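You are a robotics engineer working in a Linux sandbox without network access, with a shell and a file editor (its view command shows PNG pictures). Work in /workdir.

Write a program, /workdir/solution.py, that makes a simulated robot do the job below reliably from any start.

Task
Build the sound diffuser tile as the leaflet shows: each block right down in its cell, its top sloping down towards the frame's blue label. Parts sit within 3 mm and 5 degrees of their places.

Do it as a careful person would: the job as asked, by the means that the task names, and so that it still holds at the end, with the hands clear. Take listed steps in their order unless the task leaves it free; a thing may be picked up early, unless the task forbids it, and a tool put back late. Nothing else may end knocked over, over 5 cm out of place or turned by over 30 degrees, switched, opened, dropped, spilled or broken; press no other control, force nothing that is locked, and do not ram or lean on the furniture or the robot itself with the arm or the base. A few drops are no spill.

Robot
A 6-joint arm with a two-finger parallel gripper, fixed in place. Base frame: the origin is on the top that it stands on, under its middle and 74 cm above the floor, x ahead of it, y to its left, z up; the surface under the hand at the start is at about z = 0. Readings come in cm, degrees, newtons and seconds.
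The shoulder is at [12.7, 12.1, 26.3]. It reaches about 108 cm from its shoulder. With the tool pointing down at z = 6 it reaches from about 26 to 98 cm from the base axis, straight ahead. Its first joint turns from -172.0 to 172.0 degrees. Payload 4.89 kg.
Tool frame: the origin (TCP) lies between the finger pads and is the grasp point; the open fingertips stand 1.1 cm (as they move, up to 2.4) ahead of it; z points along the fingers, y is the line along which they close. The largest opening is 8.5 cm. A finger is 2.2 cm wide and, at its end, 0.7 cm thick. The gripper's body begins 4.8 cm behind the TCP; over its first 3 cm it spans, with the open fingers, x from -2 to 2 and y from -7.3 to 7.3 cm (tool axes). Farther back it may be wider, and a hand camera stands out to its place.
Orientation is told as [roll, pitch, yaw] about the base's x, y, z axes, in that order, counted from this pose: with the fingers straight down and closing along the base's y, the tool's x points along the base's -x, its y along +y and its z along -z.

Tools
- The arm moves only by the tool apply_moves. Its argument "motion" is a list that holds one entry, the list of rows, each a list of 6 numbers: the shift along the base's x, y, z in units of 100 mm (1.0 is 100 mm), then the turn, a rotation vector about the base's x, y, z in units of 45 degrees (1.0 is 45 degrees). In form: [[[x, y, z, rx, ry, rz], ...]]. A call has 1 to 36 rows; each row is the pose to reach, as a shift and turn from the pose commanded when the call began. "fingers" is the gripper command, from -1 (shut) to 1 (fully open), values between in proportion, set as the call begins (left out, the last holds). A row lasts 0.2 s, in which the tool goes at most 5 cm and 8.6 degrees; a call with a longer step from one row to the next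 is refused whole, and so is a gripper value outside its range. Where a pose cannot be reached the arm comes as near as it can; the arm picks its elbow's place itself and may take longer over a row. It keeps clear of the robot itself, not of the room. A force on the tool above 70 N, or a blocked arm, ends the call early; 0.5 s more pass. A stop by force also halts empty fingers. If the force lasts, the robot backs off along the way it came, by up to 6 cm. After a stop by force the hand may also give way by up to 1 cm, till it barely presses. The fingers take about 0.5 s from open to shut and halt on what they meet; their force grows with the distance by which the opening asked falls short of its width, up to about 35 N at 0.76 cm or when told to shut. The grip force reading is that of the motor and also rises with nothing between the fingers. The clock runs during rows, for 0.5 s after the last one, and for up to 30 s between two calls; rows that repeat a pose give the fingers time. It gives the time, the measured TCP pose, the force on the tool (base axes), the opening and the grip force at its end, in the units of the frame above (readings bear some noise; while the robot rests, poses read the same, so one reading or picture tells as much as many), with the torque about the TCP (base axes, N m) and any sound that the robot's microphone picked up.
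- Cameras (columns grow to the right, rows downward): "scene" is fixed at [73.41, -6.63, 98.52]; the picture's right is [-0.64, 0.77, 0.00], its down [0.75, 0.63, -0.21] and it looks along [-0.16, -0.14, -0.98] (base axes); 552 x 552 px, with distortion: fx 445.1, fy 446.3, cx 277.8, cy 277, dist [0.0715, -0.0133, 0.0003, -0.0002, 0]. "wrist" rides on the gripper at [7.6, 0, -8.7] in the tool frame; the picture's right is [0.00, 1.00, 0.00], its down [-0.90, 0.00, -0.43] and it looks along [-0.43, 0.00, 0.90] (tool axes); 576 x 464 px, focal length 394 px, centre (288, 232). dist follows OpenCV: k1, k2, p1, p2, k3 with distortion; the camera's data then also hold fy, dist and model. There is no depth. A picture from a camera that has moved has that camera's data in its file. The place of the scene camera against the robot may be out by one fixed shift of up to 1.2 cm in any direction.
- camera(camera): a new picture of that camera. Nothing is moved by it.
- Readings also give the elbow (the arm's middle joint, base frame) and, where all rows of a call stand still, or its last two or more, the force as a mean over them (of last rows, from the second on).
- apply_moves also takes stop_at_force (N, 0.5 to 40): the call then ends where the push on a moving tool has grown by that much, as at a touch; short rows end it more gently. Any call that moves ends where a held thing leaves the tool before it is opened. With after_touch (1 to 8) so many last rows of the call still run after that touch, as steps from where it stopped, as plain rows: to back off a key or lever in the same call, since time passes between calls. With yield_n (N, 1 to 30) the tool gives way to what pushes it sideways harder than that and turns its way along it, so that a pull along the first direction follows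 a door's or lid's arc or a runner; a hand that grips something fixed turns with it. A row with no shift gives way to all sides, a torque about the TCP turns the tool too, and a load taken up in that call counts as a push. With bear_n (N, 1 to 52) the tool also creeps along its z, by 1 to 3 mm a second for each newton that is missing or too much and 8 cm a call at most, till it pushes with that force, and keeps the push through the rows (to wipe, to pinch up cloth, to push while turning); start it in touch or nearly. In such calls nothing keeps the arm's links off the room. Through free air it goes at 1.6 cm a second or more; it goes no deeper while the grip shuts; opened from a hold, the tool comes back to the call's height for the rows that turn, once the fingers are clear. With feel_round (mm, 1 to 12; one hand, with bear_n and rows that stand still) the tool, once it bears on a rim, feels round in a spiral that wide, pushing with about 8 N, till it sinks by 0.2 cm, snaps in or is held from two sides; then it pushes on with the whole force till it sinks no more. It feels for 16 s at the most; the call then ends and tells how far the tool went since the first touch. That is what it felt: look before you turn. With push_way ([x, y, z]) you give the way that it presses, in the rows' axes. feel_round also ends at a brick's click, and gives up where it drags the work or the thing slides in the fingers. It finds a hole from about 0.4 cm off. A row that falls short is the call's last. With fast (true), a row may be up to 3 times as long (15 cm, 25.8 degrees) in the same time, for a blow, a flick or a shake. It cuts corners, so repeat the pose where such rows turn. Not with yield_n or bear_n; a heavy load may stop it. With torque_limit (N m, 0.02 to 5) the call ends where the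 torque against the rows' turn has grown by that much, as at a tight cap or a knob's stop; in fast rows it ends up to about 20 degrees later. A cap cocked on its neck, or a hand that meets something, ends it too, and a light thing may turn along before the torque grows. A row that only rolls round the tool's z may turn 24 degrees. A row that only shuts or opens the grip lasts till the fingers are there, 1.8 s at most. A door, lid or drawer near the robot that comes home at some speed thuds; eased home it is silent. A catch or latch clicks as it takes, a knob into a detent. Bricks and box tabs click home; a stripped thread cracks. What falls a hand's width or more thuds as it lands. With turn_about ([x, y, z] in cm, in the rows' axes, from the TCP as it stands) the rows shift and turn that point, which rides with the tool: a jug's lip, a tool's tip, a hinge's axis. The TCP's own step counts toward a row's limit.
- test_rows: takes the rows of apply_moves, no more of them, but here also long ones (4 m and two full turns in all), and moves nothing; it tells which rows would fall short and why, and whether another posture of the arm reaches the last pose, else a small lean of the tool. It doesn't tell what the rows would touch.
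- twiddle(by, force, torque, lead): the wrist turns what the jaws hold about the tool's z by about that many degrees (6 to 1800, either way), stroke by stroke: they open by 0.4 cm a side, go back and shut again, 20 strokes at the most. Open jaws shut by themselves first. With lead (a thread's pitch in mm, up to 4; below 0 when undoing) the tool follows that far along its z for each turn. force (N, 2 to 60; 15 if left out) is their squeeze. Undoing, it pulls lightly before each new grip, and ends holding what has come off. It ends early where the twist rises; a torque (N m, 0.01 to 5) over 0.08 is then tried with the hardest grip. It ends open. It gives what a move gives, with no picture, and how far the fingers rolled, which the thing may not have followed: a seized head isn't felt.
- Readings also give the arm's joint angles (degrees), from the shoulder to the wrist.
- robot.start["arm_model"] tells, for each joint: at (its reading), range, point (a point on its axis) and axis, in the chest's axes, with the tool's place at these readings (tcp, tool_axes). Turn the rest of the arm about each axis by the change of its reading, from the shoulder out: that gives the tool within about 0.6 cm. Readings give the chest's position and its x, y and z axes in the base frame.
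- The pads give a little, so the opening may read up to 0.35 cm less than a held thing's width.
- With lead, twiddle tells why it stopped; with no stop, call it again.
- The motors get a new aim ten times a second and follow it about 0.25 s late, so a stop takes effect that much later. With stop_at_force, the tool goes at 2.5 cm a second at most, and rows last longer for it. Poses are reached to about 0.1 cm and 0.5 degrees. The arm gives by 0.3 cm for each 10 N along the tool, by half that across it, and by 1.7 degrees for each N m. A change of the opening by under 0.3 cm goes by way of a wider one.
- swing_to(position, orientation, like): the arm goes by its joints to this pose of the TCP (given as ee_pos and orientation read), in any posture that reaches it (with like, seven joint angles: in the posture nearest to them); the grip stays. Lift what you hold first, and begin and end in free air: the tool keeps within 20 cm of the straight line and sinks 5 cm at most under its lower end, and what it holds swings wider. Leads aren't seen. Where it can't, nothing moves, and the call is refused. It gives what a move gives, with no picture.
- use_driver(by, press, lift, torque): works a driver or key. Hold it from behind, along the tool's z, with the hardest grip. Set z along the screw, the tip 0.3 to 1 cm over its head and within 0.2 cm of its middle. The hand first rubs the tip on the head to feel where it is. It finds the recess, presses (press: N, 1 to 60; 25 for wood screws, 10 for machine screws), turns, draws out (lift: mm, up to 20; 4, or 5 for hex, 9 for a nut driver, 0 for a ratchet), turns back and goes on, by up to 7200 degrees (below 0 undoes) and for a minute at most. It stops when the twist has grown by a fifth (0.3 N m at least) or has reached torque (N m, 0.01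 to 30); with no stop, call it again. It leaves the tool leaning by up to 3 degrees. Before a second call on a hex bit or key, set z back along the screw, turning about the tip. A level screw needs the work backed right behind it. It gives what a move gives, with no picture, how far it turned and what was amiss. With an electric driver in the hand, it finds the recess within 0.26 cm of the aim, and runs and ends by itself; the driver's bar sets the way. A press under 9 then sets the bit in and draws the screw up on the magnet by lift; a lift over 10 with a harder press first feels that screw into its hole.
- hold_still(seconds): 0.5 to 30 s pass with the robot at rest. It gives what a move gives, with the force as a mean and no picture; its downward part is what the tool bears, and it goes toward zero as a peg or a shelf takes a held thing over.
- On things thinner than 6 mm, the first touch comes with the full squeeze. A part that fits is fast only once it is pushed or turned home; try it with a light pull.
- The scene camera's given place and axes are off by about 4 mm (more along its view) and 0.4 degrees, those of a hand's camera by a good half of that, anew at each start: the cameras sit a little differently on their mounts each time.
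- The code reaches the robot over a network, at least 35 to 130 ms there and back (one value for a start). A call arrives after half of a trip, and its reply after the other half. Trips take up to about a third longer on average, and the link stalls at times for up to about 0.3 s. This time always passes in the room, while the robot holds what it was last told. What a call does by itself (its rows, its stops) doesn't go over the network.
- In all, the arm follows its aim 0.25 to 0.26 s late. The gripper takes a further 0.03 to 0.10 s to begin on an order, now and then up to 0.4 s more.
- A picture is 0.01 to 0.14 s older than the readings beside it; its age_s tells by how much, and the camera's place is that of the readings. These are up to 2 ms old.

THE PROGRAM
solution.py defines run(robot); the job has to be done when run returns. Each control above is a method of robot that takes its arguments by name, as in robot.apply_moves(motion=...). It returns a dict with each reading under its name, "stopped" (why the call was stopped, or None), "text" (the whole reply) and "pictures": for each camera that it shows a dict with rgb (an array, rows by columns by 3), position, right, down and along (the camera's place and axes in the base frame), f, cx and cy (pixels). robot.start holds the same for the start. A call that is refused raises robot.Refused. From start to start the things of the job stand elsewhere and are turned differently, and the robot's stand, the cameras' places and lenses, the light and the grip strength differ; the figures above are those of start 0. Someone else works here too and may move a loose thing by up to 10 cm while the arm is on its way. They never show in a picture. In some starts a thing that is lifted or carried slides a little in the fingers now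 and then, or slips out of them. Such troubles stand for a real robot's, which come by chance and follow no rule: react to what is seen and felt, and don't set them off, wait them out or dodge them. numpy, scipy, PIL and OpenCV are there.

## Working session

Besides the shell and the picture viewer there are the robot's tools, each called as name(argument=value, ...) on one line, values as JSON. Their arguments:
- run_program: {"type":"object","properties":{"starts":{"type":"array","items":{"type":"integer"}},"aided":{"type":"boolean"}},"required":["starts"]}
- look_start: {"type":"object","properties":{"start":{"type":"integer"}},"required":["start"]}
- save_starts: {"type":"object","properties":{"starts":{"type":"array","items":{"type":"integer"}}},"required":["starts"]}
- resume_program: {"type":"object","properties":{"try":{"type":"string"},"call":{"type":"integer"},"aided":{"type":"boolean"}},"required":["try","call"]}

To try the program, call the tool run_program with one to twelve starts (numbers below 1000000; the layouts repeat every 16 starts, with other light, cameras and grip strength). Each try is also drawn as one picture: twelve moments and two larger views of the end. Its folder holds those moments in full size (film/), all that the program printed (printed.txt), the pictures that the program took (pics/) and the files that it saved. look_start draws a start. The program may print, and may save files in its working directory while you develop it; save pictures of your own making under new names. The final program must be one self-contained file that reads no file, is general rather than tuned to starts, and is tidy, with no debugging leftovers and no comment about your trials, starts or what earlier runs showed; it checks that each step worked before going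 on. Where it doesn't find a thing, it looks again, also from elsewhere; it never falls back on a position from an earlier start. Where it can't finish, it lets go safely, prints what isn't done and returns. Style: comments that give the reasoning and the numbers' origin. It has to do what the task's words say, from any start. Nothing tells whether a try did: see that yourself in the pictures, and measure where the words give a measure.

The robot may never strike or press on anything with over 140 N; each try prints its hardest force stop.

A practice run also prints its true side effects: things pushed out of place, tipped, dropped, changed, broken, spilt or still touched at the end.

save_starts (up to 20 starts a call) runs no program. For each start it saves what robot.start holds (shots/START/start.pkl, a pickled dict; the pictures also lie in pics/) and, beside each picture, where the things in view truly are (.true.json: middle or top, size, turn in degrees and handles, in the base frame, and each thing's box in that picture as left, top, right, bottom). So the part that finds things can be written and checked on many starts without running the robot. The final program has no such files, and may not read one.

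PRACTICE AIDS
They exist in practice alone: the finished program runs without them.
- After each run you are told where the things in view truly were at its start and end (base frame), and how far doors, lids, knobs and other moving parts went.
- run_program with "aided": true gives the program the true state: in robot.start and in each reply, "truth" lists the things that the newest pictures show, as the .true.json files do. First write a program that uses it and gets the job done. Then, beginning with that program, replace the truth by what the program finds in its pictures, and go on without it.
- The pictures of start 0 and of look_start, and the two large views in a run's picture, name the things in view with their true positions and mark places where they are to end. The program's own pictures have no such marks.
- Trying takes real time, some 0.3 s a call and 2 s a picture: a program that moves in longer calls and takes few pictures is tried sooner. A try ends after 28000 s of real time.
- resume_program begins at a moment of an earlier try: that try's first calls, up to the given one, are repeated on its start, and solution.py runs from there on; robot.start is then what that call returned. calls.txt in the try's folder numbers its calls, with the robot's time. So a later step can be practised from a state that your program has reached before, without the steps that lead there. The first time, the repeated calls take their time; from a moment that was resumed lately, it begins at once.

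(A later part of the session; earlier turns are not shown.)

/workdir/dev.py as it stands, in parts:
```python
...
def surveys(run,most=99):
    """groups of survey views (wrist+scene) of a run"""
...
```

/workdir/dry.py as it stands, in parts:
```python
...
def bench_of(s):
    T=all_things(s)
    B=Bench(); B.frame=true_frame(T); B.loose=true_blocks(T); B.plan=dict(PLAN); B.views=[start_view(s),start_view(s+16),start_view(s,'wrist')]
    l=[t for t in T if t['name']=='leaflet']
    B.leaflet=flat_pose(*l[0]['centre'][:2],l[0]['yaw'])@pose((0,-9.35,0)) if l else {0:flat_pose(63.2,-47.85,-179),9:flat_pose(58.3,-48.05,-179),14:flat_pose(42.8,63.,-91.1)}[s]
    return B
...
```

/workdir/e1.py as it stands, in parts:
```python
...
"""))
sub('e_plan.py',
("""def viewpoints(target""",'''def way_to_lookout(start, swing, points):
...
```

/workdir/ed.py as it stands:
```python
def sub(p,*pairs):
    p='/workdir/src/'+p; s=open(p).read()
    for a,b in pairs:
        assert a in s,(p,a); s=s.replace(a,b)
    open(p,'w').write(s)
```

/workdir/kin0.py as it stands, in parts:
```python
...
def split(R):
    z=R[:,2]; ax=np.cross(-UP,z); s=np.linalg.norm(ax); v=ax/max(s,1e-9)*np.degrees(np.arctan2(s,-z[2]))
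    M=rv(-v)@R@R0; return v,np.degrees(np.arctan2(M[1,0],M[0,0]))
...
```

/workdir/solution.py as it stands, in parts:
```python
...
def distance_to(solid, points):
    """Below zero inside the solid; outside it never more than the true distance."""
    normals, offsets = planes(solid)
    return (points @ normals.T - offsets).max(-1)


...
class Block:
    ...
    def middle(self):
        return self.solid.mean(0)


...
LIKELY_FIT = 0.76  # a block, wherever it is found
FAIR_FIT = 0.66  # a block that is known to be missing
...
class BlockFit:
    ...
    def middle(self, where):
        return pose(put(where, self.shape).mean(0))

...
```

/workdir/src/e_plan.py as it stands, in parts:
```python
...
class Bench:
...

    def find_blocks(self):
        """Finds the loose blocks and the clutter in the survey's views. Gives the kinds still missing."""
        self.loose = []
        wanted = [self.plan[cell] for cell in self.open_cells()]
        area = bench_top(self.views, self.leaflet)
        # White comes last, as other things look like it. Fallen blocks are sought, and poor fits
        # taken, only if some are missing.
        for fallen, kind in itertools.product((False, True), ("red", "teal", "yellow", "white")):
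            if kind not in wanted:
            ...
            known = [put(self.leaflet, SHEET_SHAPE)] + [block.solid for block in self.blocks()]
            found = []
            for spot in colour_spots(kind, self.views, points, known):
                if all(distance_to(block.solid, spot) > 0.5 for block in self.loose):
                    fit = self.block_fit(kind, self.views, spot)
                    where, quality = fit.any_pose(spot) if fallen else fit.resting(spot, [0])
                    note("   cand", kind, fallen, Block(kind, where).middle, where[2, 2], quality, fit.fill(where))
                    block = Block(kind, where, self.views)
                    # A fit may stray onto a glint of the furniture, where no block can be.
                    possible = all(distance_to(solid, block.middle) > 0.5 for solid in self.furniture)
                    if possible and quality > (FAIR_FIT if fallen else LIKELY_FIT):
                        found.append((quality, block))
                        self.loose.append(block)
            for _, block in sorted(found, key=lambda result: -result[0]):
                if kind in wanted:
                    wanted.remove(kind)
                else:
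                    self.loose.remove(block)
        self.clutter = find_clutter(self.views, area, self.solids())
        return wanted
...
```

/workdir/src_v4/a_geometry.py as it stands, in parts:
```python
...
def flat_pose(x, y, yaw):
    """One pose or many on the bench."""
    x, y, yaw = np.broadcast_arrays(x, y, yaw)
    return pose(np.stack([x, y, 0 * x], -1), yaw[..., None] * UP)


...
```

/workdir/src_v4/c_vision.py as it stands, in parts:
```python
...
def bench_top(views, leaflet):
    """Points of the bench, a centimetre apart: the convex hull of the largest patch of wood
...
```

```bash
cd /workdir; grep -E "survey|SETBACK|examine white" runs/032_start96/log.txt | cut -c1-260 | tail -12; grep -E "cand white" runs/032_start96/log.txt | awk '$NF!=""' | grep -E "\[ *2[2-6]\.[0-9]+ +-2[5-9]" | cut -c1-120; echo; grep -h "cand" runs/03[0-5]*/log.txt | python -c "
import sys,re,numpy as np
R=[]
for l in sys.stdin:
    m=re.search(r'cand (\w+) (\w+) \[([^\]]*)\] (\S+) (\S+)',l); p=np.array(m.group(3).split(),float)
    R.append((m.group(1),m.group(2)=='True',*p,float(m.group(4)),float(m.group(5))))
for r in R:
    if 0.62<r[-1]<0.78: print(r, round(np.hypot(r[2]-6,r[3])))
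" | sort | head -70
```

```text
266s t=206 SETBACK the frame is not where it was None [ 60.05 -27.61  14.3 ] 
330s t=222 survey [] 24 [('r', 34.0, -31.3, 5.6, 173, 1.0), ('r', 92.3, -23.9, 5.6, 81, 1.0), ('t', 77.7, -12.1, 3.1, 60, 1.0), ('w', 90.3, -33.4, 4.3, -40, 1.0), ('w', 80.0, -42.1, 4.3, -92, 1.0), ('t', 59.3, -27.9, 4.6, 179, 0.94), ('w', 125.0, -5.7, 2.2, 90
440s t=352 examine white 0.94 0.98 0.06 0.18 1.00 -0.00
468s t=380 examine white 0.89 0.98 0.09 0.12 1.00 0.00
494s t=413 SETBACK no white block can be gripped None [ 58.6  -20.84  16.59] 
549s t=433 survey [] 33 [('r', 92.3, -24.0, 5.6, 81, 1.0), ('r', 34.0, -31.3, 5.6, 173, 1.0), ('w', 101.3, 11.8, 2.2, 90, 0.0)]
567s t=470 examine white 0.59 0.59 13.26 122.69 0.00 2.23
567s t=470 SETBACK a white block is not where it was None [94.11 11.69 10.11] 
589s t=493 survey [] 27 [('r', 34.0, -31.3, 5.6, 173, 1.0), ('r', 92.3, -24.0, 5.6, 81, 1.0), ('w', 24.5, -27.2, 4.3, 171, 1.0)]
595s t=502 examine white 0.81 0.84 0.14 0.26 1.00 0.00
629s t=548 SETBACK the block slipped out stopped in row 11: the held thing left the tool; the commanded pose is now the measured one [ 48.9  -34.07  27.05] 
646s t=563 survey [] 30 [('r', 92.3, -23.9, 5.6, 81, 1.0), ('r', 34.9, -43.2, 2.2, 174, 0.0)]
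63s t=38    cand white False [ 24.44 -27.21   4.33] 1.00 0.78 (0.69919086, 1.0)
283s t=222    cand white False [ 24.47 -27.16   4.32] 1.00 0.74 (0.6333848, 1.0)
284s t=222    cand white False [ 24.47 -27.16   4.33] 1.00 0.74 (0.64377, 1.0)
302s t=222    cand white True [ 22.55 -27.3    4.03] -0.93 0.56 (0.7155543, 1.0)
304s t=222    cand white True [ 22.55 -27.32   4.03] -0.93 0.56 (0.7127247, 1.0)
510s t=433    cand white False [ 24.47 -27.19   4.33] 1.00 0.74 (0.6186613, 1.0)
513s t=433    cand white False [ 23.74 -27.22   4.33] 1.00 0.46 (0.6679024, 1.0)
515s t=433    cand white True [ 24.47 -27.19   4.32] 1.00 0.74 (0.6186613, 1.0)
537s t=433    cand white True [ 23.99 -27.75   5.08] 0.97 0.58 (0.0, 0.05289296)
585s t=493    cand white False [ 24.5  -27.19   4.33] 1.00 0.88 (0.784979, 1.0)

('red', False, np.float64(33.7), np.float64(95.14), np.float64(5.57), 1.0, 0.75) 99
('red', False, np.float64(33.7), np.float64(95.14), np.float64(5.57), 1.0, 0.75) 99
('red', False, np.float64(33.71), np.float64(95.14), np.float64(5.57), 1.0, 0.75) 99
('red', False, np.float64(34.05), np.float64(-31.39), np.float64(5.57), 1.0, 0.73) 42
('red', False, np.float64(34.05), np.float64(-31.39), np.float64(5.57), 1.0, 0.73) 42
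('red', False, np.float64(34.86), np.float64(95.35), np.float64(5.57), 1.0, 0.75) 100
('red', False, np.float64(34.87), np.float64(95.35), np.float64(5.58), 1.0, 0.75) 100
('red', False, np.float64(38.82), np.float64(-41.64), np.float64(5.58), 1.0, 0.64) 53
('red', False, np.float64(89.29), np.float64(-29.25), np.float64(5.58), 1.0, 0.74) 88
('red', False, np.float64(89.3), np.float64(-29.25), np.float64(5.57), 1.0, 0.74) 88
('red', True, np.float64(33.71), np.float64(95.14), np.float64(5.58), 1.0, 0.75) 99
('red', True, np.float64(34.05), np.float64(-31.39), np.float64(5.58), 1.0, 0.73) 42
('red', True, np.float64(34.87), np.float64(95.36), np.float64(5.57), 1.0, 0.75) 100
('red', True, np.float64(89.3), np.float64(-29.25), np.float64(5.58), 1.0, 0.74) 88
('teal', False, np.float64(11.68), np.float64(-50.08), np.float64(3.07), 1.0, 0.71) 50
('teal', False, np.float64(15.37), np.float64(47.88), np.float64(3.08), 1.0, 0.76) 49
('teal', False, np.float64(15.45), np.float64(47.69), np.float64(3.08), 1.0, 0.71) 49
('teal', False, np.float64(24.09), np.float64(-31.82), np.float64(3.07), 1.0, 0.76) 37
('teal', False, np.float64(24.33), np.float64(89.37), np.float64(3.08), 1.0, 0.76) 91
('teal', False, np.float64(24.45), np.float64(89.27), np.float64(3.08), 1.0, 0.71) 91
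('teal', False, np.float64(25.23), np.float64(-38.36), np.float64(3.08), 1.0, 0.68) 43
('teal', False, np.float64(25.23), np.float64(-38.37), np.float64(3.08), 1.0, 0.67) 43
('teal', False, np.float64(39.52), np.float64(-23.34), np.float64(3.07), 1.0, 0.77) 41
('teal', False, np.float64(39.65), np.float64(-23.35), np.float64(3.07), 1.0, 0.72) 41
('teal', False, np.float64(42.14), np.float64(-65.62), np.float64(3.08), 1.0, 0.76) 75
('teal', False, np.float64(42.17), np.float64(-65.64), np.float64(3.07), 1.0, 0.77) 75
('teal', False, np.float64(46.19), np.float64(-17.08), np.float64(3.07), 1.0, 0.74) 44
('teal', False, np.float64(47.13), np.float64(-23.4), np.float64(3.07), 1.0, 0.75) 47
('teal', False, np.float64(47.13), np.float64(-23.4), np.float64(3.08), 1.0, 0.75) 47
('teal', False, np.float64(62.27), np.float64(-14.68), np.float64(3.08), 1.0, 0.75) 58
('teal', False, np.float64(62.27), np.float64(-14.74), np.float64(3.08), 1.0, 0.71) 58
('teal', False, np.float64(77.31), np.float64(-11.81), np.float64(3.08), 1.0, 0.64) 72
('teal', False, np.float64(81.61), np.float64(-7.78), np.float64(3.08), 1.0, 0.63) 76
('teal', False, np.float64(85.2), np.float64(-11.06), np.float64(3.08), 1.0, 0.68) 80
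('teal', False, np.float64(85.56), np.float64(-8.5), np.float64(3.08), 1.0, 0.73) 80
('teal', False, np.float64(85.62), np.float64(-8.52), np.float64(3.08), 1.0, 0.73) 80
('teal', True, np.float64(15.45), np.float64(47.69), np.float64(3.08), 1.0, 0.71) 49
('teal', True, np.float64(22.2), np.float64(-31.39), np.float64(2.23), 0.0, 0.75) 35
('teal', True, np.float64(24.09), np.float64(-31.82), np.float64(3.07), 1.0, 0.76) 37
('teal', True, np.float64(24.45), np.float64(89.27), np.float64(3.07), 1.0, 0.71) 91
('teal', True, np.float64(39.65), np.float64(-23.35), np.float64(3.07), 1.0, 0.73) 41
('teal', True, np.float64(42.14), np.float64(-65.62), np.float64(3.08), 1.0, 0.76) 75
('teal', True, np.float64(46.19), np.float64(-17.08), np.float64(3.07), 1.0, 0.74) 44
('teal', True, np.float64(47.13), np.float64(-23.4), np.float64(3.07), 1.0, 0.75) 47
('teal', True, np.float64(57.51), np.float64(-35.26), np.float64(5.43), -0.99, 0.65) 62
('teal', True, np.float64(62.27), np.float64(-14.68), np.float64(3.08), 1.0, 0.75) 58
('teal', True, np.float64(62.27), np.float64(-14.74), np.float64(3.08), 1.0, 0.71) 58
('teal', True, np.float64(81.21), np.float64(-7.37), np.float64(3.07), 1.0, 0.74) 76
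('teal', True, np.float64(81.38), np.float64(-7.51), np.float64(3.07), 1.0, 0.73) 76
('teal', True, np.float64(85.21), np.float64(-11.08), np.float64(3.08), 1.0, 0.68) 80
('teal', True, np.float64(86.0), np.float64(-8.38), np.float64(3.07), 1.0, 0.75) 80
('white', False, np.float64(-17.05), np.float64(82.24), np.float64(4.33), 1.0, 0.72) 85
('white', False, np.float64(-17.06), np.float64(82.48), np.float64(4.32), 1.0, 0.66) 86
('white', False, np.float64(-17.24), np.float64(78.51), np.float64(4.33), 1.0, 0.66) 82
('white', False, np.float64(-17.25), np.float64(102.68), np.float64(4.33), 1.0, 0.67) 105
('white', False, np.float64(-17.26), np.float64(81.82), np.float64(4.33), 1.0, 0.71) 85
('white', False, np.float64(-17.28), np.float64(82.45), np.float64(4.32), 1.0, 0.76) 86
('white', False, np.float64(-17.28), np.float64(82.45), np.float64(4.33), 1.0, 0.77) 86
('white', False, np.float64(-17.28), np.float64(82.47), np.float64(4.33), 1.0, 0.75) 86
('white', False, np.float64(-18.38), np.float64(80.97), np.float64(4.32), 1.0, 0.64) 85
('white', False, np.float64(18.34), np.float64(-25.12), np.float64(4.32), 1.0, 0.73) 28
('white', False, np.float64(2.25), np.float64(-20.81), np.float64(4.33), 1.0, 0.69) 21
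('white', False, np.float64(24.46), np.float64(-27.31), np.float64(4.33), 1.0, 0.77) 33
('white', False, np.float64(24.47), np.float64(-27.16), np.float64(4.32), 1.0, 0.74) 33
('white', False, np.float64(24.47), np.float64(-27.16), np.float64(4.33), 1.0, 0.74) 33
('white', False, np.float64(24.47), np.float64(-27.19), np.float64(4.33), 1.0, 0.74) 33
('white', False, np.float64(24.78), np.float64(-27.13), np.float64(4.32), 1.0, 0.68) 33
('white', False, np.float64(25.17), np.float64(84.29), np.float64(4.33), 1.0, 0.76) 86
('white', False, np.float64(74.51), np.float64(-80.78), np.float64(4.33), 1.0, 0.68) 106
('white', False, np.float64(80.9), np.float64(-33.67), np.float64(4.33), 1.0, 0.65) 82
```

```bash
cd /workdir; sed -n 56,80p dev.py; cat t47.py; grep -h "cand white" runs/035*/log.txt | awk '{print}' | python -c "
import sys,re,numpy as np
for l in sys.stdin:
    m=re.search(r'cand (\w+) (\w+) \[([^\]]*)\] (\S+) (\S+)',l)
    if 0.55<float(m.group(5))<0.8: print(l.strip()[:110])
"; grep -h "cand" runs/0[23]*/log.txt | python -c "
import sys,re,numpy as np,collections
C=collections.Counter()
for l in sys.stdin:
    m=re.search(r'cand (\w+) (\w+) \[([^\]]*)\] (\S+) (\S+)',l)
    if not m: continue
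    p=np.array(m.group(3).split(),float)
    if m.group(1)=='white' and .66<float(m.group(5))<0.8: C[tuple((p[:2]/3).round().astype(int)*3)]+=1
print(sorted((tuple(map(int,k)),v) for k,v in C.items()))
"
```

```text
    """groups of survey views (wrist+scene) of a run"""
    w,s=run_cam(run); out=[]; cur=[]; last=None
    fs=sorted(glob.glob(f'/workdir/runs/{run}/pics/*.png'))
    for f in fs[3:]:
        if 'wrist' in f:
            v=pic_view(f,w,8.5); last=v
            if v.given[2,3]>40 and int(f.split('/')[-1][:3])>19: cur.append(v)
            else: cur=[]
        elif cur: v=pic_view(f,s,8.5,last.tool); cur.append(v)
        else: continue
        v.tag=f.split('/')[-1][:3]
        if len(cur)==5: out.append(cur); cur=[]
        if len(out)>=most: break
    return out
exec(open('dry.py').read().split("if __name__")[0])
part=int(sys.argv[1]); C=[]
def note(*a):
    if a[0]=='   cand' and a[1]=='white': C.append((a[2],a[3],a[5]))
runs=[r[5:] for r in sorted(glob.glob('runs/0*_start*')) if r[5:8] in('026','027','028','030','031')]
for run in [r for r in runs if r[:3] in sys.argv[2:]][part::2]:
    s=int(run.split('start')[1]); S=surveys(run,1)
    if not S: continue
    B=bench_of(s%16); B.views=S[0]; T=B.loose; C.clear(); t=time.time()
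    miss=B.find_blocks()
    def true(m,kind): return any(x.kind==kind and np.linalg.norm(x.middle-m)<1.5 for x in T)
    false=[(b.kind,b.middle.round(0)) for b in B.loose if not true(b.middle,b.kind)]
    print(run,miss,false,'true',[round(float(q),2) for f,m,q in C if true(m,'white') and q>.55],'false max',round(max([0]+[q for f,m,q in C if not true(m,'white')]),2),len(C),f'{time.time()-t:.0f}s',flush=True)
43s t=47    cand white False [ 28.02 125.27   4.33] 1.00 0.60 (0.98958814, 0.9855769)
139s t=169    cand white False [ 32.28 124.6    4.32] 1.00 0.61 (0.9680965, 0.8161976)
140s t=169    cand white False [ 19.12 124.69   4.32] 1.00 0.56 (0.9864, 0.9640842)
144s t=169    cand white False [ 30.71 124.53   4.33] 1.00 0.62 (0.96619135, 0.866453)
146s t=169    cand white False [  5.43 124.19   4.32] 1.00 0.57 (0.8400455, 0.6567842)
147s t=169    cand white False [13.29  4.74  4.33] 1.00 0.56 (0.72042394, 1.0)
55s t=46    cand white False [-17.06  82.48   4.32] 1.00 0.66 (0.7893757, 0.82051283)
56s t=46    cand white False [-18.38  80.97   4.32] 1.00 0.64 (0.9742858, 0.6581197)
52s t=46    cand white False [-17.05  82.24   4.33] 1.00 0.72 (0.88900733, 0.94364315)
52s t=46    cand white False [-17.08  84.26   4.33] 1.00 0.60 (0.8768745, 0.8207799)
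53s t=46    cand white False [14.78  9.62  4.33] 1.00 0.56 (0.50637734, 1.0)
53s t=46    cand white False [12.76  7.12  4.33] 1.00 0.61 (0.76086575, 1.0)
56s t=46    cand white False [13.09  6.64  4.32] 1.00 0.62 (0.7360029, 1.0)
34s t=47    cand white False [  3.87 124.92   4.32] 1.00 0.56 (0.8937789, 1.0)
36s t=47    cand white False [ -1.72 124.08   4.32] 1.00 0.58 (0.82863694, 0.8923611)
39s t=47    cand white False [-17.34 109.21   4.32] 1.00 0.58 (0.933808, 0.7393162)
40s t=47    cand white False [13.88  7.43  4.33] 1.00 0.56 (0.69316703, 1.0)
40s t=47    cand white False [13.13  7.03  4.33] 1.00 0.61 (0.7507924, 1.0)
42s t=47    cand white False [13.08  9.17  4.33] 1.00 0.60 (0.7301876, 1.0)
86s t=100    cand white False [-17.21 106.19   4.32] 1.00 0.58 (0.9439886, 0.9356303)
275s t=364    cand white False [ -1.75 124.04   4.32] 1.00 0.56 (0.82803494, 0.86778843)
278s t=364    cand white False [13.89  7.55  4.32] 1.00 0.56 (0.6143348, 1.0)
279s t=364    cand white False [-17.25 102.68   4.33] 1.00 0.67 (0.96066576, 0.991453)
[((-18, 81), 5), ((-18, 84), 1), ((-18, 102), 1), ((-12, -24), 4), ((-9, -27), 4), ((3, -21), 3), ((12, -21), 1), ((18, -27), 1), ((18, -24), 3), ((24, -27), 11), ((24, 18), 1), ((24, 84), 1), ((27, -66), 1), ((27, 36), 1), ((27, 81), 1), ((33, -36), 2), ((39, 87), 1), ((42, -18), 1), ((51, -75), 1), ((63, -39), 1), ((69, -45), 1), ((75, -81), 1), ((75, -42), 1), ((81, -33), 2), ((87, 12), 4), ((90, 12), 1), ((93, -69), 1), ((93, -30), 1), ((93, 12), 2), ((99, 12), 1), ((114, -12), 1), ((120, -27), 1), ((126, -18), 1), ((126, -6), 1)]
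```

```bash
cd /workdir; cat > t53.py <<'E'
exec(open('dry.py').read().split("if __name__")[0])
from scipy.spatial import cKDTree
part=int(sys.argv[1]); C=[]
def note(*a):
    if a[0]=='   cand' and a[1]=='white': C.append((a[2],a[3],a[5]))
runs=[r[5:] for r in sorted(glob.glob('runs/0*_start*')) if r[5:8] in sys.argv[2:]]
for run in runs[part::2]:
    s=int(run.split('start')[1]); S=surveys(run,1)
    if not S: continue
    B=bench_of(s%16); B.views=S[0]; T=B.loose; C.clear(); t=time.time()
    l=[l for l in open(f'runs/{run}/log.txt') if ' leaflet ' in l][-1]; m=re.search(r'\[([^\]]*)\] (\S+)',l); B.leaflet=flat_pose(*map(float,m.group(1).split()),float(m.group(2)))
    miss=B.find_blocks()
    area=bench_top(B.views,B.leaflet); hull=cv2.convexHull(area[:,:2].astype(np.float32))
    def true(m,kind): return any(x.kind==kind and np.linalg.norm(x.middle-m)<1.5 for x in T)
    ins=lambda m: round(cv2.pointPolygonTest(hull,tuple(map(float,m[:2])),True),1)
    print(run,miss,'true least inside',min(ins(b.middle) for b in T),'false',[(tuple(m[:2].round().astype(int).tolist()),round(float(q),2),ins(m)) for f,m,q in C if not true(m,'white') and q>.5],flush=True)
E
python t53.py 0 035 & python t53.py 1 035; wait
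```

```text
035_start126 [] true least inside 20.1 false [((25, 6), 0.51, 9.0), ((25, 6), 0.51, 8.5), ((-17, 82), 0.65, 0.3), ((13, 8), 0.52, 6.5), ((5, 125), 0.56, -2.4), ((12, 124), 0.5, -1.5)]
035_start110 [] true least inside 21.0 false [((21, 125), 0.54, -2.1), ((21, 125), 0.54, -2.4), ((28, 125), 0.59, -2.7), ((24, 14), 0.5, 18.2), ((13, 7), 0.59, 9.6)]
035_start158 [] true least inside 21.1 false [((15, 124), 0.51, -1.5), ((20, 125), 0.53, -2.0), ((-17, 103), 0.62, -2.1), ((14, 8), 0.56, 9.3), ((13, 9), 0.58, 10.3), ((13, 7), 0.58, 8.2)]
035_start142 [] true least inside 21.0 false [((24, 7), 0.51, 9.2), ((24, 6), 0.52, 8.7), ((-17, 82), 0.74, -1.5), ((-17, 85), 0.57, -1.5), ((13, 7), 0.63, 5.3), ((14, 6), 0.53, 5.5), ((11, 124), 0.5, -1.6), ((14, 123), 0.51, -0.5)]
```

```bash
cd /workdir; cat > e2.py <<'E'
from ed import sub
sub('e_plan.py',
("""                    # A fit may stray onto a glint of the furniture, where no block can be.
                    possible = all(distance_to(solid, block.middle) > 0.5 for solid in self.furniture)
                    if possible and quality > (FAIR_FIT if fallen else LIKELY_FIT):
""","""                    if self.could_stand(block, area) and quality > (FAIR_FIT if fallen else LIKELY_FIT):
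"""),
('''    def find_blocks(self):''','''    def could_stand(self, block, area):
        """A fit may stray onto a glint of the furniture or of the floor, where no block can be. Of the
        28 cm2 within 3 cm of a block's middle, about three quarters have to be bench."""
        under = np.linalg.norm(area[:, :2] - block.middle[:2], axis=1) < 3
        return under.sum() > 20 and all(distance_to(solid, block.middle) > 0.5 for solid in self.furniture)

    def find_blocks(self):'''))
E
python e2.py; python t53.py 0 035 | cut -c1-60 & python t53.py 1 035 | cut -c1-60; wait
cat > fin.sh <<'E'
#!/bin/bash
cd /workdir; cat src/[a-y]_*.py | grep -v '^\s*note(' > solution.py
python -m py_compile solution.py && echo compiles
awk 'length>120{print FILENAME": "FNR" "length}' solution.py
python -m pyflakes solution.py 2>/dev/null
grep -n -i -E "note\(|truth|open\(|start [0-9]|layout|trial|earlier|debug" solution.py
E
chmod +x fin.sh; ./fin.sh; wc solution.py
```

```text
035_start110 [] true least inside 21.0 false [((21, 125), 0.
035_start142 [] true least inside 21.0 false [((24, 7), 0.51
035_start126 [] true least inside 20.1 false [((25, 6), 0.51
035_start158 [] true least inside 21.1 false [((15, 124), 0.
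compiles
528:    """The best-scoring pose near the given one, by random trials that close in on it."""
531:        trials = mean + RANDOM.normal(size=(count, 6)) * spread
532:        trials[0] = mean
533:        scores = score(varied(where, trials, pivot))
534:        best = trials[np.argsort(-scores)[:count // 8]]
566:    def score(trials):
567:        return agreement(views, marks, trials).sum(1)
585:    def misses(trial):
586:        world = put(varied(where, trial[:6], pivot), points)
587:        return np.concatenate([(view.project(world[chosen], trial[6:]) * normals).sum(1) - offsets
709:        """The best pose on one of these faces. Each quarter turn gets its own trial, as they differ
1499:        # A shaded side can lose its colour and mislead the search, so the expected place gets its own trials.
 1762 11884 92833 solution.py
```

```bash
cd /workdir; sed -i 's/\btrials\b/guesses/g; s/\btrial\b/guess/g' src/*.py; grep -n -E "guess" src/*.py | cut -c1-170; ./fin.sh; python - <<'E'
import ast,collections
src=open('solution.py').read(); t=ast.parse(src)
loads=collections.Counter(n.id for n in ast.walk(t) if isinstance(n,ast.Name) and isinstance(n.ctx,ast.Load))
loads.update(n.attr for n in ast.walk(t) if isinstance(n,ast.Attribute) and isinstance(n.ctx,ast.Load))
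for n in ast.walk(t):
    if isinstance(n,(ast.FunctionDef,ast.ClassDef)) and not loads[n.name] and not n.name.startswith('__'): print('unused def',n.name)
    if isinstance(n,ast.Attribute) and isinstance(n.ctx,ast.Store) and not loads[n.attr]: print('unused attr',n.attr)
for n in t.body:
    if isinstance(n,ast.Assign):
        for x in ast.walk(n):
            if isinstance(x,ast.Name) and isinstance(x.ctx,ast.Store) and not loads[x.id]: print('unused global',x.id)
for f in ast.walk(t):
    if isinstance(f,ast.FunctionDef):
        L={n.id for n in ast.walk(f) if isinstance(n,ast.Name) and isinstance(n.ctx,ast.Load)}
        S={n.id for n in ast.walk(f) if isinstance(n,ast.Name) and isinstance(n.ctx,ast.Store)}|{a.arg for a in f.args.args}
        if S-L-{'_','self'}: print(f.name,S-L-{'_','self'})
E
grep -n -A16 "def get_bearings" solution.py; grep -n -A10 "def way_to_lookout" solution.py
```

```text
src/c_vision.py:153:    """The best-scoring pose near the given one, by random guesses that close in on it."""
src/c_vision.py:156:        guesses = mean + RANDOM.normal(size=(count, 6)) * spread
src/c_vision.py:157:        guesses[0] = mean
src/c_vision.py:158:        scores = score(varied(where, guesses, pivot))
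src/c_vision.py:159:        best = guesses[np.argsort(-scores)[:count // 8]]
src/c_vision.py:191:    def score(guesses):
src/c_vision.py:192:        return agreement(views, marks, guesses).sum(1)
src/c_vision.py:210:    def misses(guess):
src/c_vision.py:211:        world = put(varied(where, guess[:6], pivot), points)
src/c_vision.py:212:        return np.concatenate([(view.project(world[chosen], guess[6:]) * normals).sum(1) - offsets
src/c_vision.py:334:        """The best pose on one of these faces. Each quarter turn gets its own guess, as they differ
src/f_job.py:187:        # A shaded side can lose its colour and mislead the search, so the expected place gets its own guesses.
compiles
unused def run
blank {'image'}
1396:    def get_bearings(self):
1397-        """Finds the leaflet in the scene camera's picture. The arm is drawn in and held higher than
1398-        the leaflet, clear of whatever stands on the bench. If it isn't seen, the arm swings aside, and
1399-        the hand camera looks as well."""
1400-        arm, bench = self.arm, self.bench
1401-        arm.go(way_out(arm.aim, self.hand(), 38), opening=FULL_OPENING)
1402-        swing, views = arm_shape(arm.aim[None])[0][0, 0], []
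1403-        for aside in (0, 35, -35, 70, -70):
1404-            path = way_to_lookout(arm.aim, np.clip(swing + aside, -95, 95), self.hand())
1405-            if path is not None:
1406-                arm.follow(path)
1407-            views.append(arm.look("scene"))
1408-            if aside:
1409-                views.append(arm.look())
1410-            bench.leaflet, agrees = find_leaflet(views)
1411-            if agrees > 0.55:
1412-                return
1016:def way_to_lookout(start, swing, points):
1017-    """A path to where the hand is 45 cm high, above the leaflet, with the first joint at that angle, or
1018-    None. The arm is drawn in as far as the post behind its elbow allows."""
1019-    margin = min(2.0, room(start, points, [POST_HEAD]) - 0.3)
1020-    for lean in (-24, -18, -12, -6, 0):
1021-        path = by_joints(start, tools_at(np.array([[swing, lean, 84 - lean, 84, 90, 0]]))[0])
1022-        if room(path, points, [POST_HEAD]) > margin and room(path[-1], points, [POST_HEAD]) > 2.0:
1023-            return path
1024-    return None
1025-
1026-
```

```bash
cd /workdir; python - <<'E'
from ed import sub
sub('e_plan.py',('''    """A path to where the hand is 45 cm high, above the leaflet, with the first joint at that angle, or
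    None. The arm is drawn in as far as the post behind its elbow allows."""''','''    """A clear path, or None, to a pose with the first joint at that angle and the hand 45 to 49 cm high,
    above the leaflet. The arm is drawn in as far as the post behind its elbow allows."""'''))
E
./fin.sh; md5sum solution.py; cp solution.py final_candidate1.py
```

```text
compiles
5a68d8c4db31a4202e36e6cb8e8c3236  solution.py
```

run_program(starts=[160,161,162,163,164,165,166,167])

```text
start 160: the program ran to its end; ended at 545 s after 231 calls; force stops 0; side effects: none; picture: runs/036_start160/film.png
truly, at the start (base frame, cm): diffuser frame middle [61.9, -28.7, 1.3], turned 178.0 degrees; short diffuser block middle [81.6, -28.3, 2.3], turned -55.0 degrees; short diffuser block middle [33.1, -18.1, 2.3], turned -162.0 degrees; medium diffuser block middle [46.2, -17.1, 3.5], turned 7.0 degrees; medium diffuser block middle [77.6, -12.1, 3.5], turned 60.0 degrees; medium diffuser block middle [45.9, -42.9, 3.5], turned 83.0 degrees; tall diffuser block middle [80.0, -42.1, 4.8], turned -92.0 degrees; tall diffuser block middle [24.5, -27.3, 4.8], turned 172.0 degrees; tall diffuser block middle [90.3, -33.4, 4.8], turned -40.0 degrees; tallest diffuser block middle [34.1, -31.4, 6.0], turned 173.0 degrees; tallest diffuser block middle [92.3, -23.9, 6.0], turned 81.0 degrees
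truly, at the end (base frame, cm): diffuser frame middle [62.1, -28.4, 1.3], turned 178.0 degrees; short diffuser block middle [64.4, -33.3, 3.4], turned 178.0 degrees; short diffuser block middle [64.8, -23.5, 3.4], turned 178.0 degrees; medium diffuser block middle [54.6, -33.0, 4.6], turned 178.0 degrees; medium diffuser block middle [69.6, -23.7, 4.6], turned 178.0 degrees; medium diffuser block middle [59.7, -28.3, 4.6], turned 178.0 degrees; tall diffuser block middle [69.3, -33.5, 5.9], turned 178.0 degrees; tall diffuser block middle [54.8, -28.1, 5.9], turned 178.0 degrees; tall diffuser block middle [59.9, -23.4, 5.9], turned 178.0 degrees; tallest diffuser block middle [59.5, -33.1, 7.1], turned 178.0 degrees; tallest diffuser block middle [64.6, -28.4, 7.1], turned 178.0 degrees; leaflet middle [63.2, -57.2, 20.3], turned -179.0 degrees
Looking again: the block slipped out.
The tile is built.

start 161: the program ran to its end; ended at 468 s after 207 calls; force stops 0; side effects: none; picture: runs/036_start161/film.png
truly, at the start (base frame, cm): diffuser frame middle [57.7, -34.8, 1.3], turned 162.0 degrees; short diffuser block middle [63.6, -14.5, 2.3], turned -103.0 degrees; short diffuser block middle [33.9, -12.3, 2.3], turned -159.0 degrees; medium diffuser block middle [51.2, -15.7, 3.5], turned -12.0 degrees; medium diffuser block middle [90.8, -24.1, 3.5], turned -108.0 degrees; medium diffuser block middle [37.1, -30.9, 3.5], turned 105.0 degrees; tall diffuser block middle [82.6, -32.4, 4.8], turned -64.0 degrees; tall diffuser block middle [29.9, -33.6, 4.8], turned -8.0 degrees; tall diffuser block middle [85.7, -40.1, 4.8], turned -34.0 degrees; tallest diffuser block middle [33.5, -42.6, 6.0], turned 137.0 degrees; tallest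 diffuser block middle [98.1, -36.1, 6.0], turned 147.0 degrees; leaflet middle [58.1, -57.7, 20.3], turned -179.0 degrees; valve shield middle [10.7, -37.5, 2.7], turned 0.0 degrees; output valve middle [11.4, -29.0, 5.5], turned 180.0 degrees
truly, at the end (base frame, cm): diffuser frame middle [57.9, -34.4, 1.3], turned 162.0 degrees; short diffuser block middle [58.7, -39.7, 3.4], turned 162.0 degrees; short diffuser block middle [61.7, -30.4, 3.4], turned 162.0 degrees; medium diffuser block middle [49.4, -36.7, 4.6], turned 162.0 degrees; medium diffuser block middle [66.4, -31.9, 4.6], turned 162.0 degrees; medium diffuser block middle [55.6, -33.6, 4.6], turned 162.0 degrees; tall diffuser block middle [63.4, -41.2, 5.9], turned 162.0 degrees; tall diffuser block middle [57.1, -28.9, 5.9], turned 162.0 degrees; tall diffuser block middle [50.9, -32.1, 5.9], turned 162.0 degrees; tallest diffuser block middle [54.1, -38.2, 7.1], turned 162.0 degrees; tallest diffuser block middle [60.2, -35.1, 7.1], turned 162.0 degrees; leaflet middle [58.1, -57.7, 20.3], turned -179.0 degrees
The tile is built.

start 162: the program ran to its end; ended at 566 s after 232 calls; force stops 0; side effects: none; picture: runs/036_start162/film.png
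truly, at the start (base frame, cm): diffuser frame middle [55.5, -33.4, 1.3], turned 176.0 degrees; short diffuser block middle [70.4, -11.3, 2.3], turned -84.0 degrees; short diffuser block middle [43.1, -10.9, 2.3], turned -173.0 degrees; medium diffuser block middle [49.2, -19.6, 3.5], turned 1.0 degrees; medium diffuser block middle [80.6, -5.7, 3.5], turned -102.0 degrees; medium diffuser block middle [36.6, -31.2, 3.5], turned 63.0 degrees; tall diffuser block middle [72.9, -39.0, 4.8], turned 82.0 degrees; tall diffuser block middle [27.0, -41.5, 4.8], turned -61.0 degrees; tall diffuser block middle [83.7, -42.5, 4.8], turned -10.0 degrees; tallest diffuser block middle [36.9, -40.1, 6.0], turned -36.0 degrees; tallest diffuser block middle [88.3, -29.4, 6.0], turned -64.0 degrees; leaflet middle [58.4, -57.2, 20.3], turned -179.0 degrees; valve shield middle [10.7, -37.5, 2.7], turned 0.0 degrees; output valve middle [11.4, -29.0, 5.5], turned 180.0 degrees; rectifier valve middle [5.2, -29.0, 5.7], turned -180.0 degrees; valve shield middle [3.7, -37.5, 2.7], turned 0.0 degrees
truly, at the end (base frame, cm): diffuser frame middle [55.4, -33.0, 1.3], turned 175.0 degrees; short diffuser block middle [58.3, -28.4, 3.4], turned 175.0 degrees; short diffuser block middle [57.4, -38.1, 3.4], turned 175.0 degrees; medium diffuser block middle [47.7, -37.4, 4.6], turned 176.0 degrees; medium diffuser block middle [63.1, -28.8, 4.6], turned 175.0 degrees; medium diffuser block middle [52.9, -32.8, 4.6], turned 175.0 degrees; tall diffuser block middle [62.3, -38.5, 5.9], turned 175.0 degrees; tall diffuser block middle [53.3, -27.9, 5.9], turned 175.0 degrees; tall diffuser block middle [48.1, -32.4, 5.9], turned 175.0 degrees; tallest diffuser block middle [52.6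, -37.7, 7.1], turned 175.0 degrees; tallest diffuser block middle [57.8, -33.2, 7.1], turned 175.0 degrees; leaflet middle [58.4, -57.2, 20.3], turned -179.0 degrees
Looking again: the block was lost in lifting it.
Looking again: the block slipped out.
The tile is built.

start 163: the program ran to its end; ended at 1311 s after 469 calls; force stops 0; side effects: none; picture: runs/036_start163/film.png
truly, at the start (base frame, cm): diffuser frame middle [14.2, -57.0, 1.3], turned 137.0 degrees; short diffuser block middle [32.7, -41.3, 2.3], turned -113.0 degrees; short diffuser block middle [10.4, -30.5, 2.3], turned 104.0 degrees; medium diffuser block middle [24.1, -31.8, 3.5], turned -51.0 degrees; medium diffuser block middle [42.4, -65.6, 3.5], turned 0.0 degrees; medium diffuser block middle [4.0, -34.9, 3.5], turned 58.0 degrees; tall diffuser block middle [27.3, -65.9, 4.8], turned 134.0 degrees; tall diffuser block middle [-10.1, -27.3, 4.8], turned 17.0 degrees; tall diffuser block middle [31.9, -71.9, 4.8], turned 36.0 degrees; tallest diffuser block middle [-6.7, -44.8, 6.0], turned 108.0 degrees; tallest diffuser block middle [32.3, -80.8, 6.0], turned -38.0 degrees; leaflet middle [-2.2, -71.5, 20.3], turned 135.0 degrees
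truly, at the end (base frame, cm): diffuser frame middle [14.3, -56.9, 1.3], turned 137.0 degrees; short diffuser block middle [12.8, -62.2, 3.4], turned 137.0 degrees; short diffuser block middle [19.5, -55.0, 3.4], turned 137.0 degrees; medium diffuser block middle [12.6, -55.3, 4.6], turned 137.0 degrees; medium diffuser block middle [23.1, -58.3, 4.6], turned 137.0 degrees; medium diffuser block middle [5.7, -55.5, 4.6], turned 137.0 degrees; tall diffuser block middle [16.4, -65.4, 5.9], turned 137.0 degrees; tall diffuser block middle [9.0, -51.9, 5.9], turned 137.0 degrees; tall diffuser block middle [15.9, -51.7, 5.9], turned 137.0 degrees; tallest diffuser block middle [16.1, -58.5, 7.1], turned 137.0 degrees; tallest diffuser block middle [9.2, -58.8, 7.1], turned 138.0 degrees; leaflet middle [-2.2, -71.5, 20.3], turned 135.0 degrees
Looking again: the block slipped out.
Looking again: the block slipped out.
Looking again: the block slipped out.
Looking again: a yellow block is not where it was.
Looking again: the block slipped out.
Looking again: the block in the fingers can't be made out.
Looking again: the block slipped out.
Looking again: the block slipped out.
The tile is built.

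start 164: the program ran to its end; ended at 455 s after 203 calls; force stops 0; side effects: none; picture: runs/036_start164/film.png
truly, at the start (base frame, cm): diffuser frame middle [35.7, -42.7, 1.3], turned 174.0 degrees; short diffuser block middle [24.0, -24.7, 2.3], turned -23.0 degrees; short diffuser block middle [23.3, -72.0, 2.3], turned -66.0 degrees; medium diffuser block middle [11.8, -50.0, 3.5], turned 113.0 degrees; medium diffuser block middle [15.9, -30.3, 3.5], turned 156.0 degrees; medium diffuser block middle [34.4, -56.7, 3.5], turned 159.0 degrees; tall diffuser block middle [35.5, -25.5, 4.8], turned 43.0 degrees; tall diffuser block middle [48.5, -72.2, 4.8], turned 39.0 degrees; tall diffuser block middle [49.0, -15.1, 4.8], turned -83.0 degrees; tallest diffuser block middle [39.9, -64.8, 6.0], turned -116.0 degrees; tallest diffuser block middle [32.9, -11.9, 6.0], turned -153.0 degrees; leaflet middle [57.6, -41.2, 20.3], turned -87.0 degrees
truly, at the end (base frame, cm): diffuser frame middle [34.8, -42.5, 1.3], turned -177.0 degrees; short diffuser block middle [37.4, -47.2, 3.4], turned -177.0 degrees; short diffuser block middle [37.0, -37.5, 3.4], turned -177.0 degrees; medium diffuser block middle [41.8, -37.3, 4.6], turned -177.0 degrees; medium diffuser block middle [32.4, -42.6, 4.6], turned -177.0 degrees; medium diffuser block middle [27.7, -47.7, 4.6], turned -177.0 degrees; tall diffuser block middle [42.3, -47.0, 5.9], turned -177.0 degrees; tall diffuser block middle [32.1, -37.7, 5.9], turned -177.0 degrees; tall diffuser block middle [27.5, -42.8, 5.9], turned -177.0 degrees; tallest diffuser block middle [32.5, -47.5, 7.1], turned -178.0 degrees; tallest diffuser block middle [37.2, -42.4, 7.1], turned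 -177.0 degrees; leaflet middle [57.6, -41.2, 20.3], turned -87.0 degrees
The tile is built.

start 165: the program ran to its end; ended at 661 s after 274 calls; force stops 0; side effects: none; picture: runs/036_start165/film.png
truly, at the start (base frame, cm): diffuser frame middle [55.8, -41.3, 1.3], turned 3.0 degrees; short diffuser block middle [81.8, -24.9, 2.3], turned -120.0 degrees; short diffuser block middle [30.4, -24.1, 2.3], turned 167.0 degrees; medium diffuser block middle [47.9, -19.9, 3.5], turned 41.0 degrees; medium diffuser block middle [85.9, -8.2, 3.5], turned 95.0 degrees; medium diffuser block middle [39.7, -23.9, 3.5], turned 75.0 degrees; tall diffuser block middle [72.7, -33.5, 4.8], turned 44.0 degrees; tall diffuser block middle [26.7, -33.6, 4.8], turned 161.0 degrees; tall diffuser block middle [81.2, -42.5, 4.8], turned 42.0 degrees; tallest diffuser block middle [32.6, -46.3, 6.0], turned 20.0 degrees; tallest diffuser block middle [89.3, -40.3, 6.0], turned -60.0 degrees; leaflet middle [58.0, -57.4, 20.3], turned 180.0 degrees; output valve middle [11.4, -29.0, 5.5], turned 180.0 degrees; valve shield middle [10.7, -37.5, 2.7], turned 0.0 degrees
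truly, at the end (base frame, cm): diffuser frame middle [55.8, -38.1, 1.3], turned -5.0 degrees; short diffuser block middle [53.0, -42.8, 3.4], turned -5.0 degrees; short diffuser block middle [53.7, -33.1, 3.4], turned -5.0 degrees; medium diffuser block middle [48.1, -42.4, 4.6], turned -5.0 degrees; medium diffuser block middle [58.2, -38.4, 4.6], turned -5.0 degrees; medium diffuser block middle [63.5, -33.9, 4.6], turned -5.0 degrees; tall diffuser block middle [48.9, -32.7, 5.9], turned -5.0 degrees; tall diffuser block middle [57.8, -43.2, 5.9], turned -5.0 degrees; tall diffuser block middle [63.1, -38.7, 5.9], turned -5.0 degrees; tallest diffuser block middle [58.6, -33.4, 7.1], turned -5.0 degrees; tallest diffuser block middle [53.4, -38.0, 7.1], turned -5.0 degrees; leaflet middle [58.0, -57.4, 20.3], turned 180.0 degrees
Looking again: a yellow block is not where it was.
Looking again: the block slipped out.
The tile is built.

start 166: the program ran to its end; ended at 528 s after 222 calls; force stops 0; side effects: none; picture: runs/036_start166/film.png
truly, at the start (base frame, cm): diffuser frame middle [68.1, -34.8, 1.3], turned 35.0 degrees; short diffuser block middle [74.7, -14.5, 2.3], turned -94.0 degrees; short diffuser block middle [38.1, -20.7, 2.3], turned 148.0 degrees; medium diffuser block middle [62.3, -14.7, 3.5], turned 9.0 degrees; medium diffuser block middle [88.7, -10.4, 3.5], turned -114.0 degrees; medium diffuser block middle [47.1, -23.4, 3.5], turned 83.0 degrees; tall diffuser block middle [93.3, -29.2, 4.8], turned -44.0 degrees; tall diffuser block middle [33.1, -36.1, 4.8], turned -97.0 degrees; tall diffuser block middle [87.6, -39.5, 4.8], turned 23.0 degrees; tallest diffuser block middle [41.6, -31.3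, 6.0], turned 170.0 degrees; tallest diffuser block middle [101.0, -38.4, 6.0], turned 34.0 degrees; valve shield middle [20.7, -37.5, 2.7], turned 0.0 degrees; valve shield middle [13.7, -37.5, 2.7], turned 0.0 degrees; output valve middle [21.4, -29.0, 5.5], turned -180.0 degrees; rectifier valve middle [15.2, -29.0, 5.7], turned -180.0 degrees; valve shield middle [6.7, -37.5, 2.7], turned 0.0 degrees
truly, at the end (base frame, cm): diffuser frame middle [68.2, -34.0, 1.3], turned 28.0 degrees; short diffuser block middle [63.8, -30.8, 3.4], turned 28.0 degrees; short diffuser block middle [68.4, -39.5, 3.4], turned 28.0 degrees; medium diffuser block middle [72.4, -26.3, 4.6], turned 28.0 degrees; medium diffuser block middle [64.1, -41.7, 4.6], turned 28.0 degrees; medium diffuser block middle [70.4, -32.9, 4.6], turned 28.0 degrees; tall diffuser block middle [72.7, -37.1, 5.9], turned 28.0 degrees; tall diffuser block middle [74.7, -30.6, 5.9], turned 28.0 degrees; tall diffuser block middle [59.5, -33.1, 5.9], turned 28.0 degrees; tallest diffuser block middle [68.1, -28.6, 7.1], turned 28.0 degrees; tallest diffuser block middle [66.1, -35.2, 7.1], turned 28.0 degrees; leaflet middle [68.6, -56.8, 20.3], turned -180.0 degrees
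The tile is built.

start 167: the program ran to its end; ended at 452 s after 207 calls; force stops 0; side effects: none; picture: runs/036_start167/film.png
truly, at the start (base frame, cm): diffuser frame middle [67.7, -35.8, 1.3], turned -98.0 degrees; short diffuser block middle [84.2, -23.1, 2.3], turned -118.0 degrees; short diffuser block middle [38.4, -23.2, 2.3], turned -151.0 degrees; medium diffuser block middle [51.5, -22.6, 3.5], turned 38.0 degrees; medium diffuser block middle [81.3, -7.5, 3.5], turned 167.0 degrees; medium diffuser block middle [48.5, -33.9, 3.5], turned 161.0 degrees; tall diffuser block middle [84.0, -39.3, 4.8], turned -161.0 degrees; tall diffuser block middle [40.4, -31.7, 4.8], turned 38.0 degrees; tall diffuser block middle [92.0, -33.1, 4.8], turned 19.0 degrees; tallest diffuser block middle [45.3, -41.8, 6.0], turned 174.0 degrees; tallest diffuser block middle [97.3, -25.5, 6.0], turned -144.0 degrees; output valve middle [21.4, -29.0, 5.5], turned 180.0 degrees; valve shield middle [20.7, -37.5, 2.7], turned 0.0 degrees; rectifier valve middle [15.2, -29.0, 5.7], turned -180.0 degrees; valve shield middle [13.7, -37.5, 2.7], turned 0.0 degrees; small valve middle [18.4, -23.0, 3.9], turned 180.0 degrees
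truly, at the end (base frame, cm): diffuser frame middle [67.2, -33.9, 1.3], turned -82.0 degrees; short diffuser block middle [71.7, -30.8, 3.4], turned -82.0 degrees; short diffuser block middle [62.0, -32.2, 3.4], turned -82.0 degrees; medium diffuser block middle [67.6, -36.3, 4.6], turned -82.0 degrees; medium diffuser block middle [61.4, -27.3, 4.6], turned -82.0 degrees; medium diffuser block middle [73.1, -40.5, 4.6], turned -82.0 degrees; tall diffuser block middle [71.0, -26.0, 5.9], turned -82.0 degrees; tall diffuser block middle [62.8, -37.0, 5.9], turned -82.0 degrees; tall diffuser block middle [68.3, -41.2, 5.9], turned -82.0 degrees; tallest diffuser block middle [72.4, -35.6, 7.1], turned -82.0 degrees; tallest diffuser block middle [66.9, -31.4, 7.1], turned -82.0 degrees; leaflet middle [67.8, -56.8, 20.3], turned 179.0 degrees
The tile is built.
```

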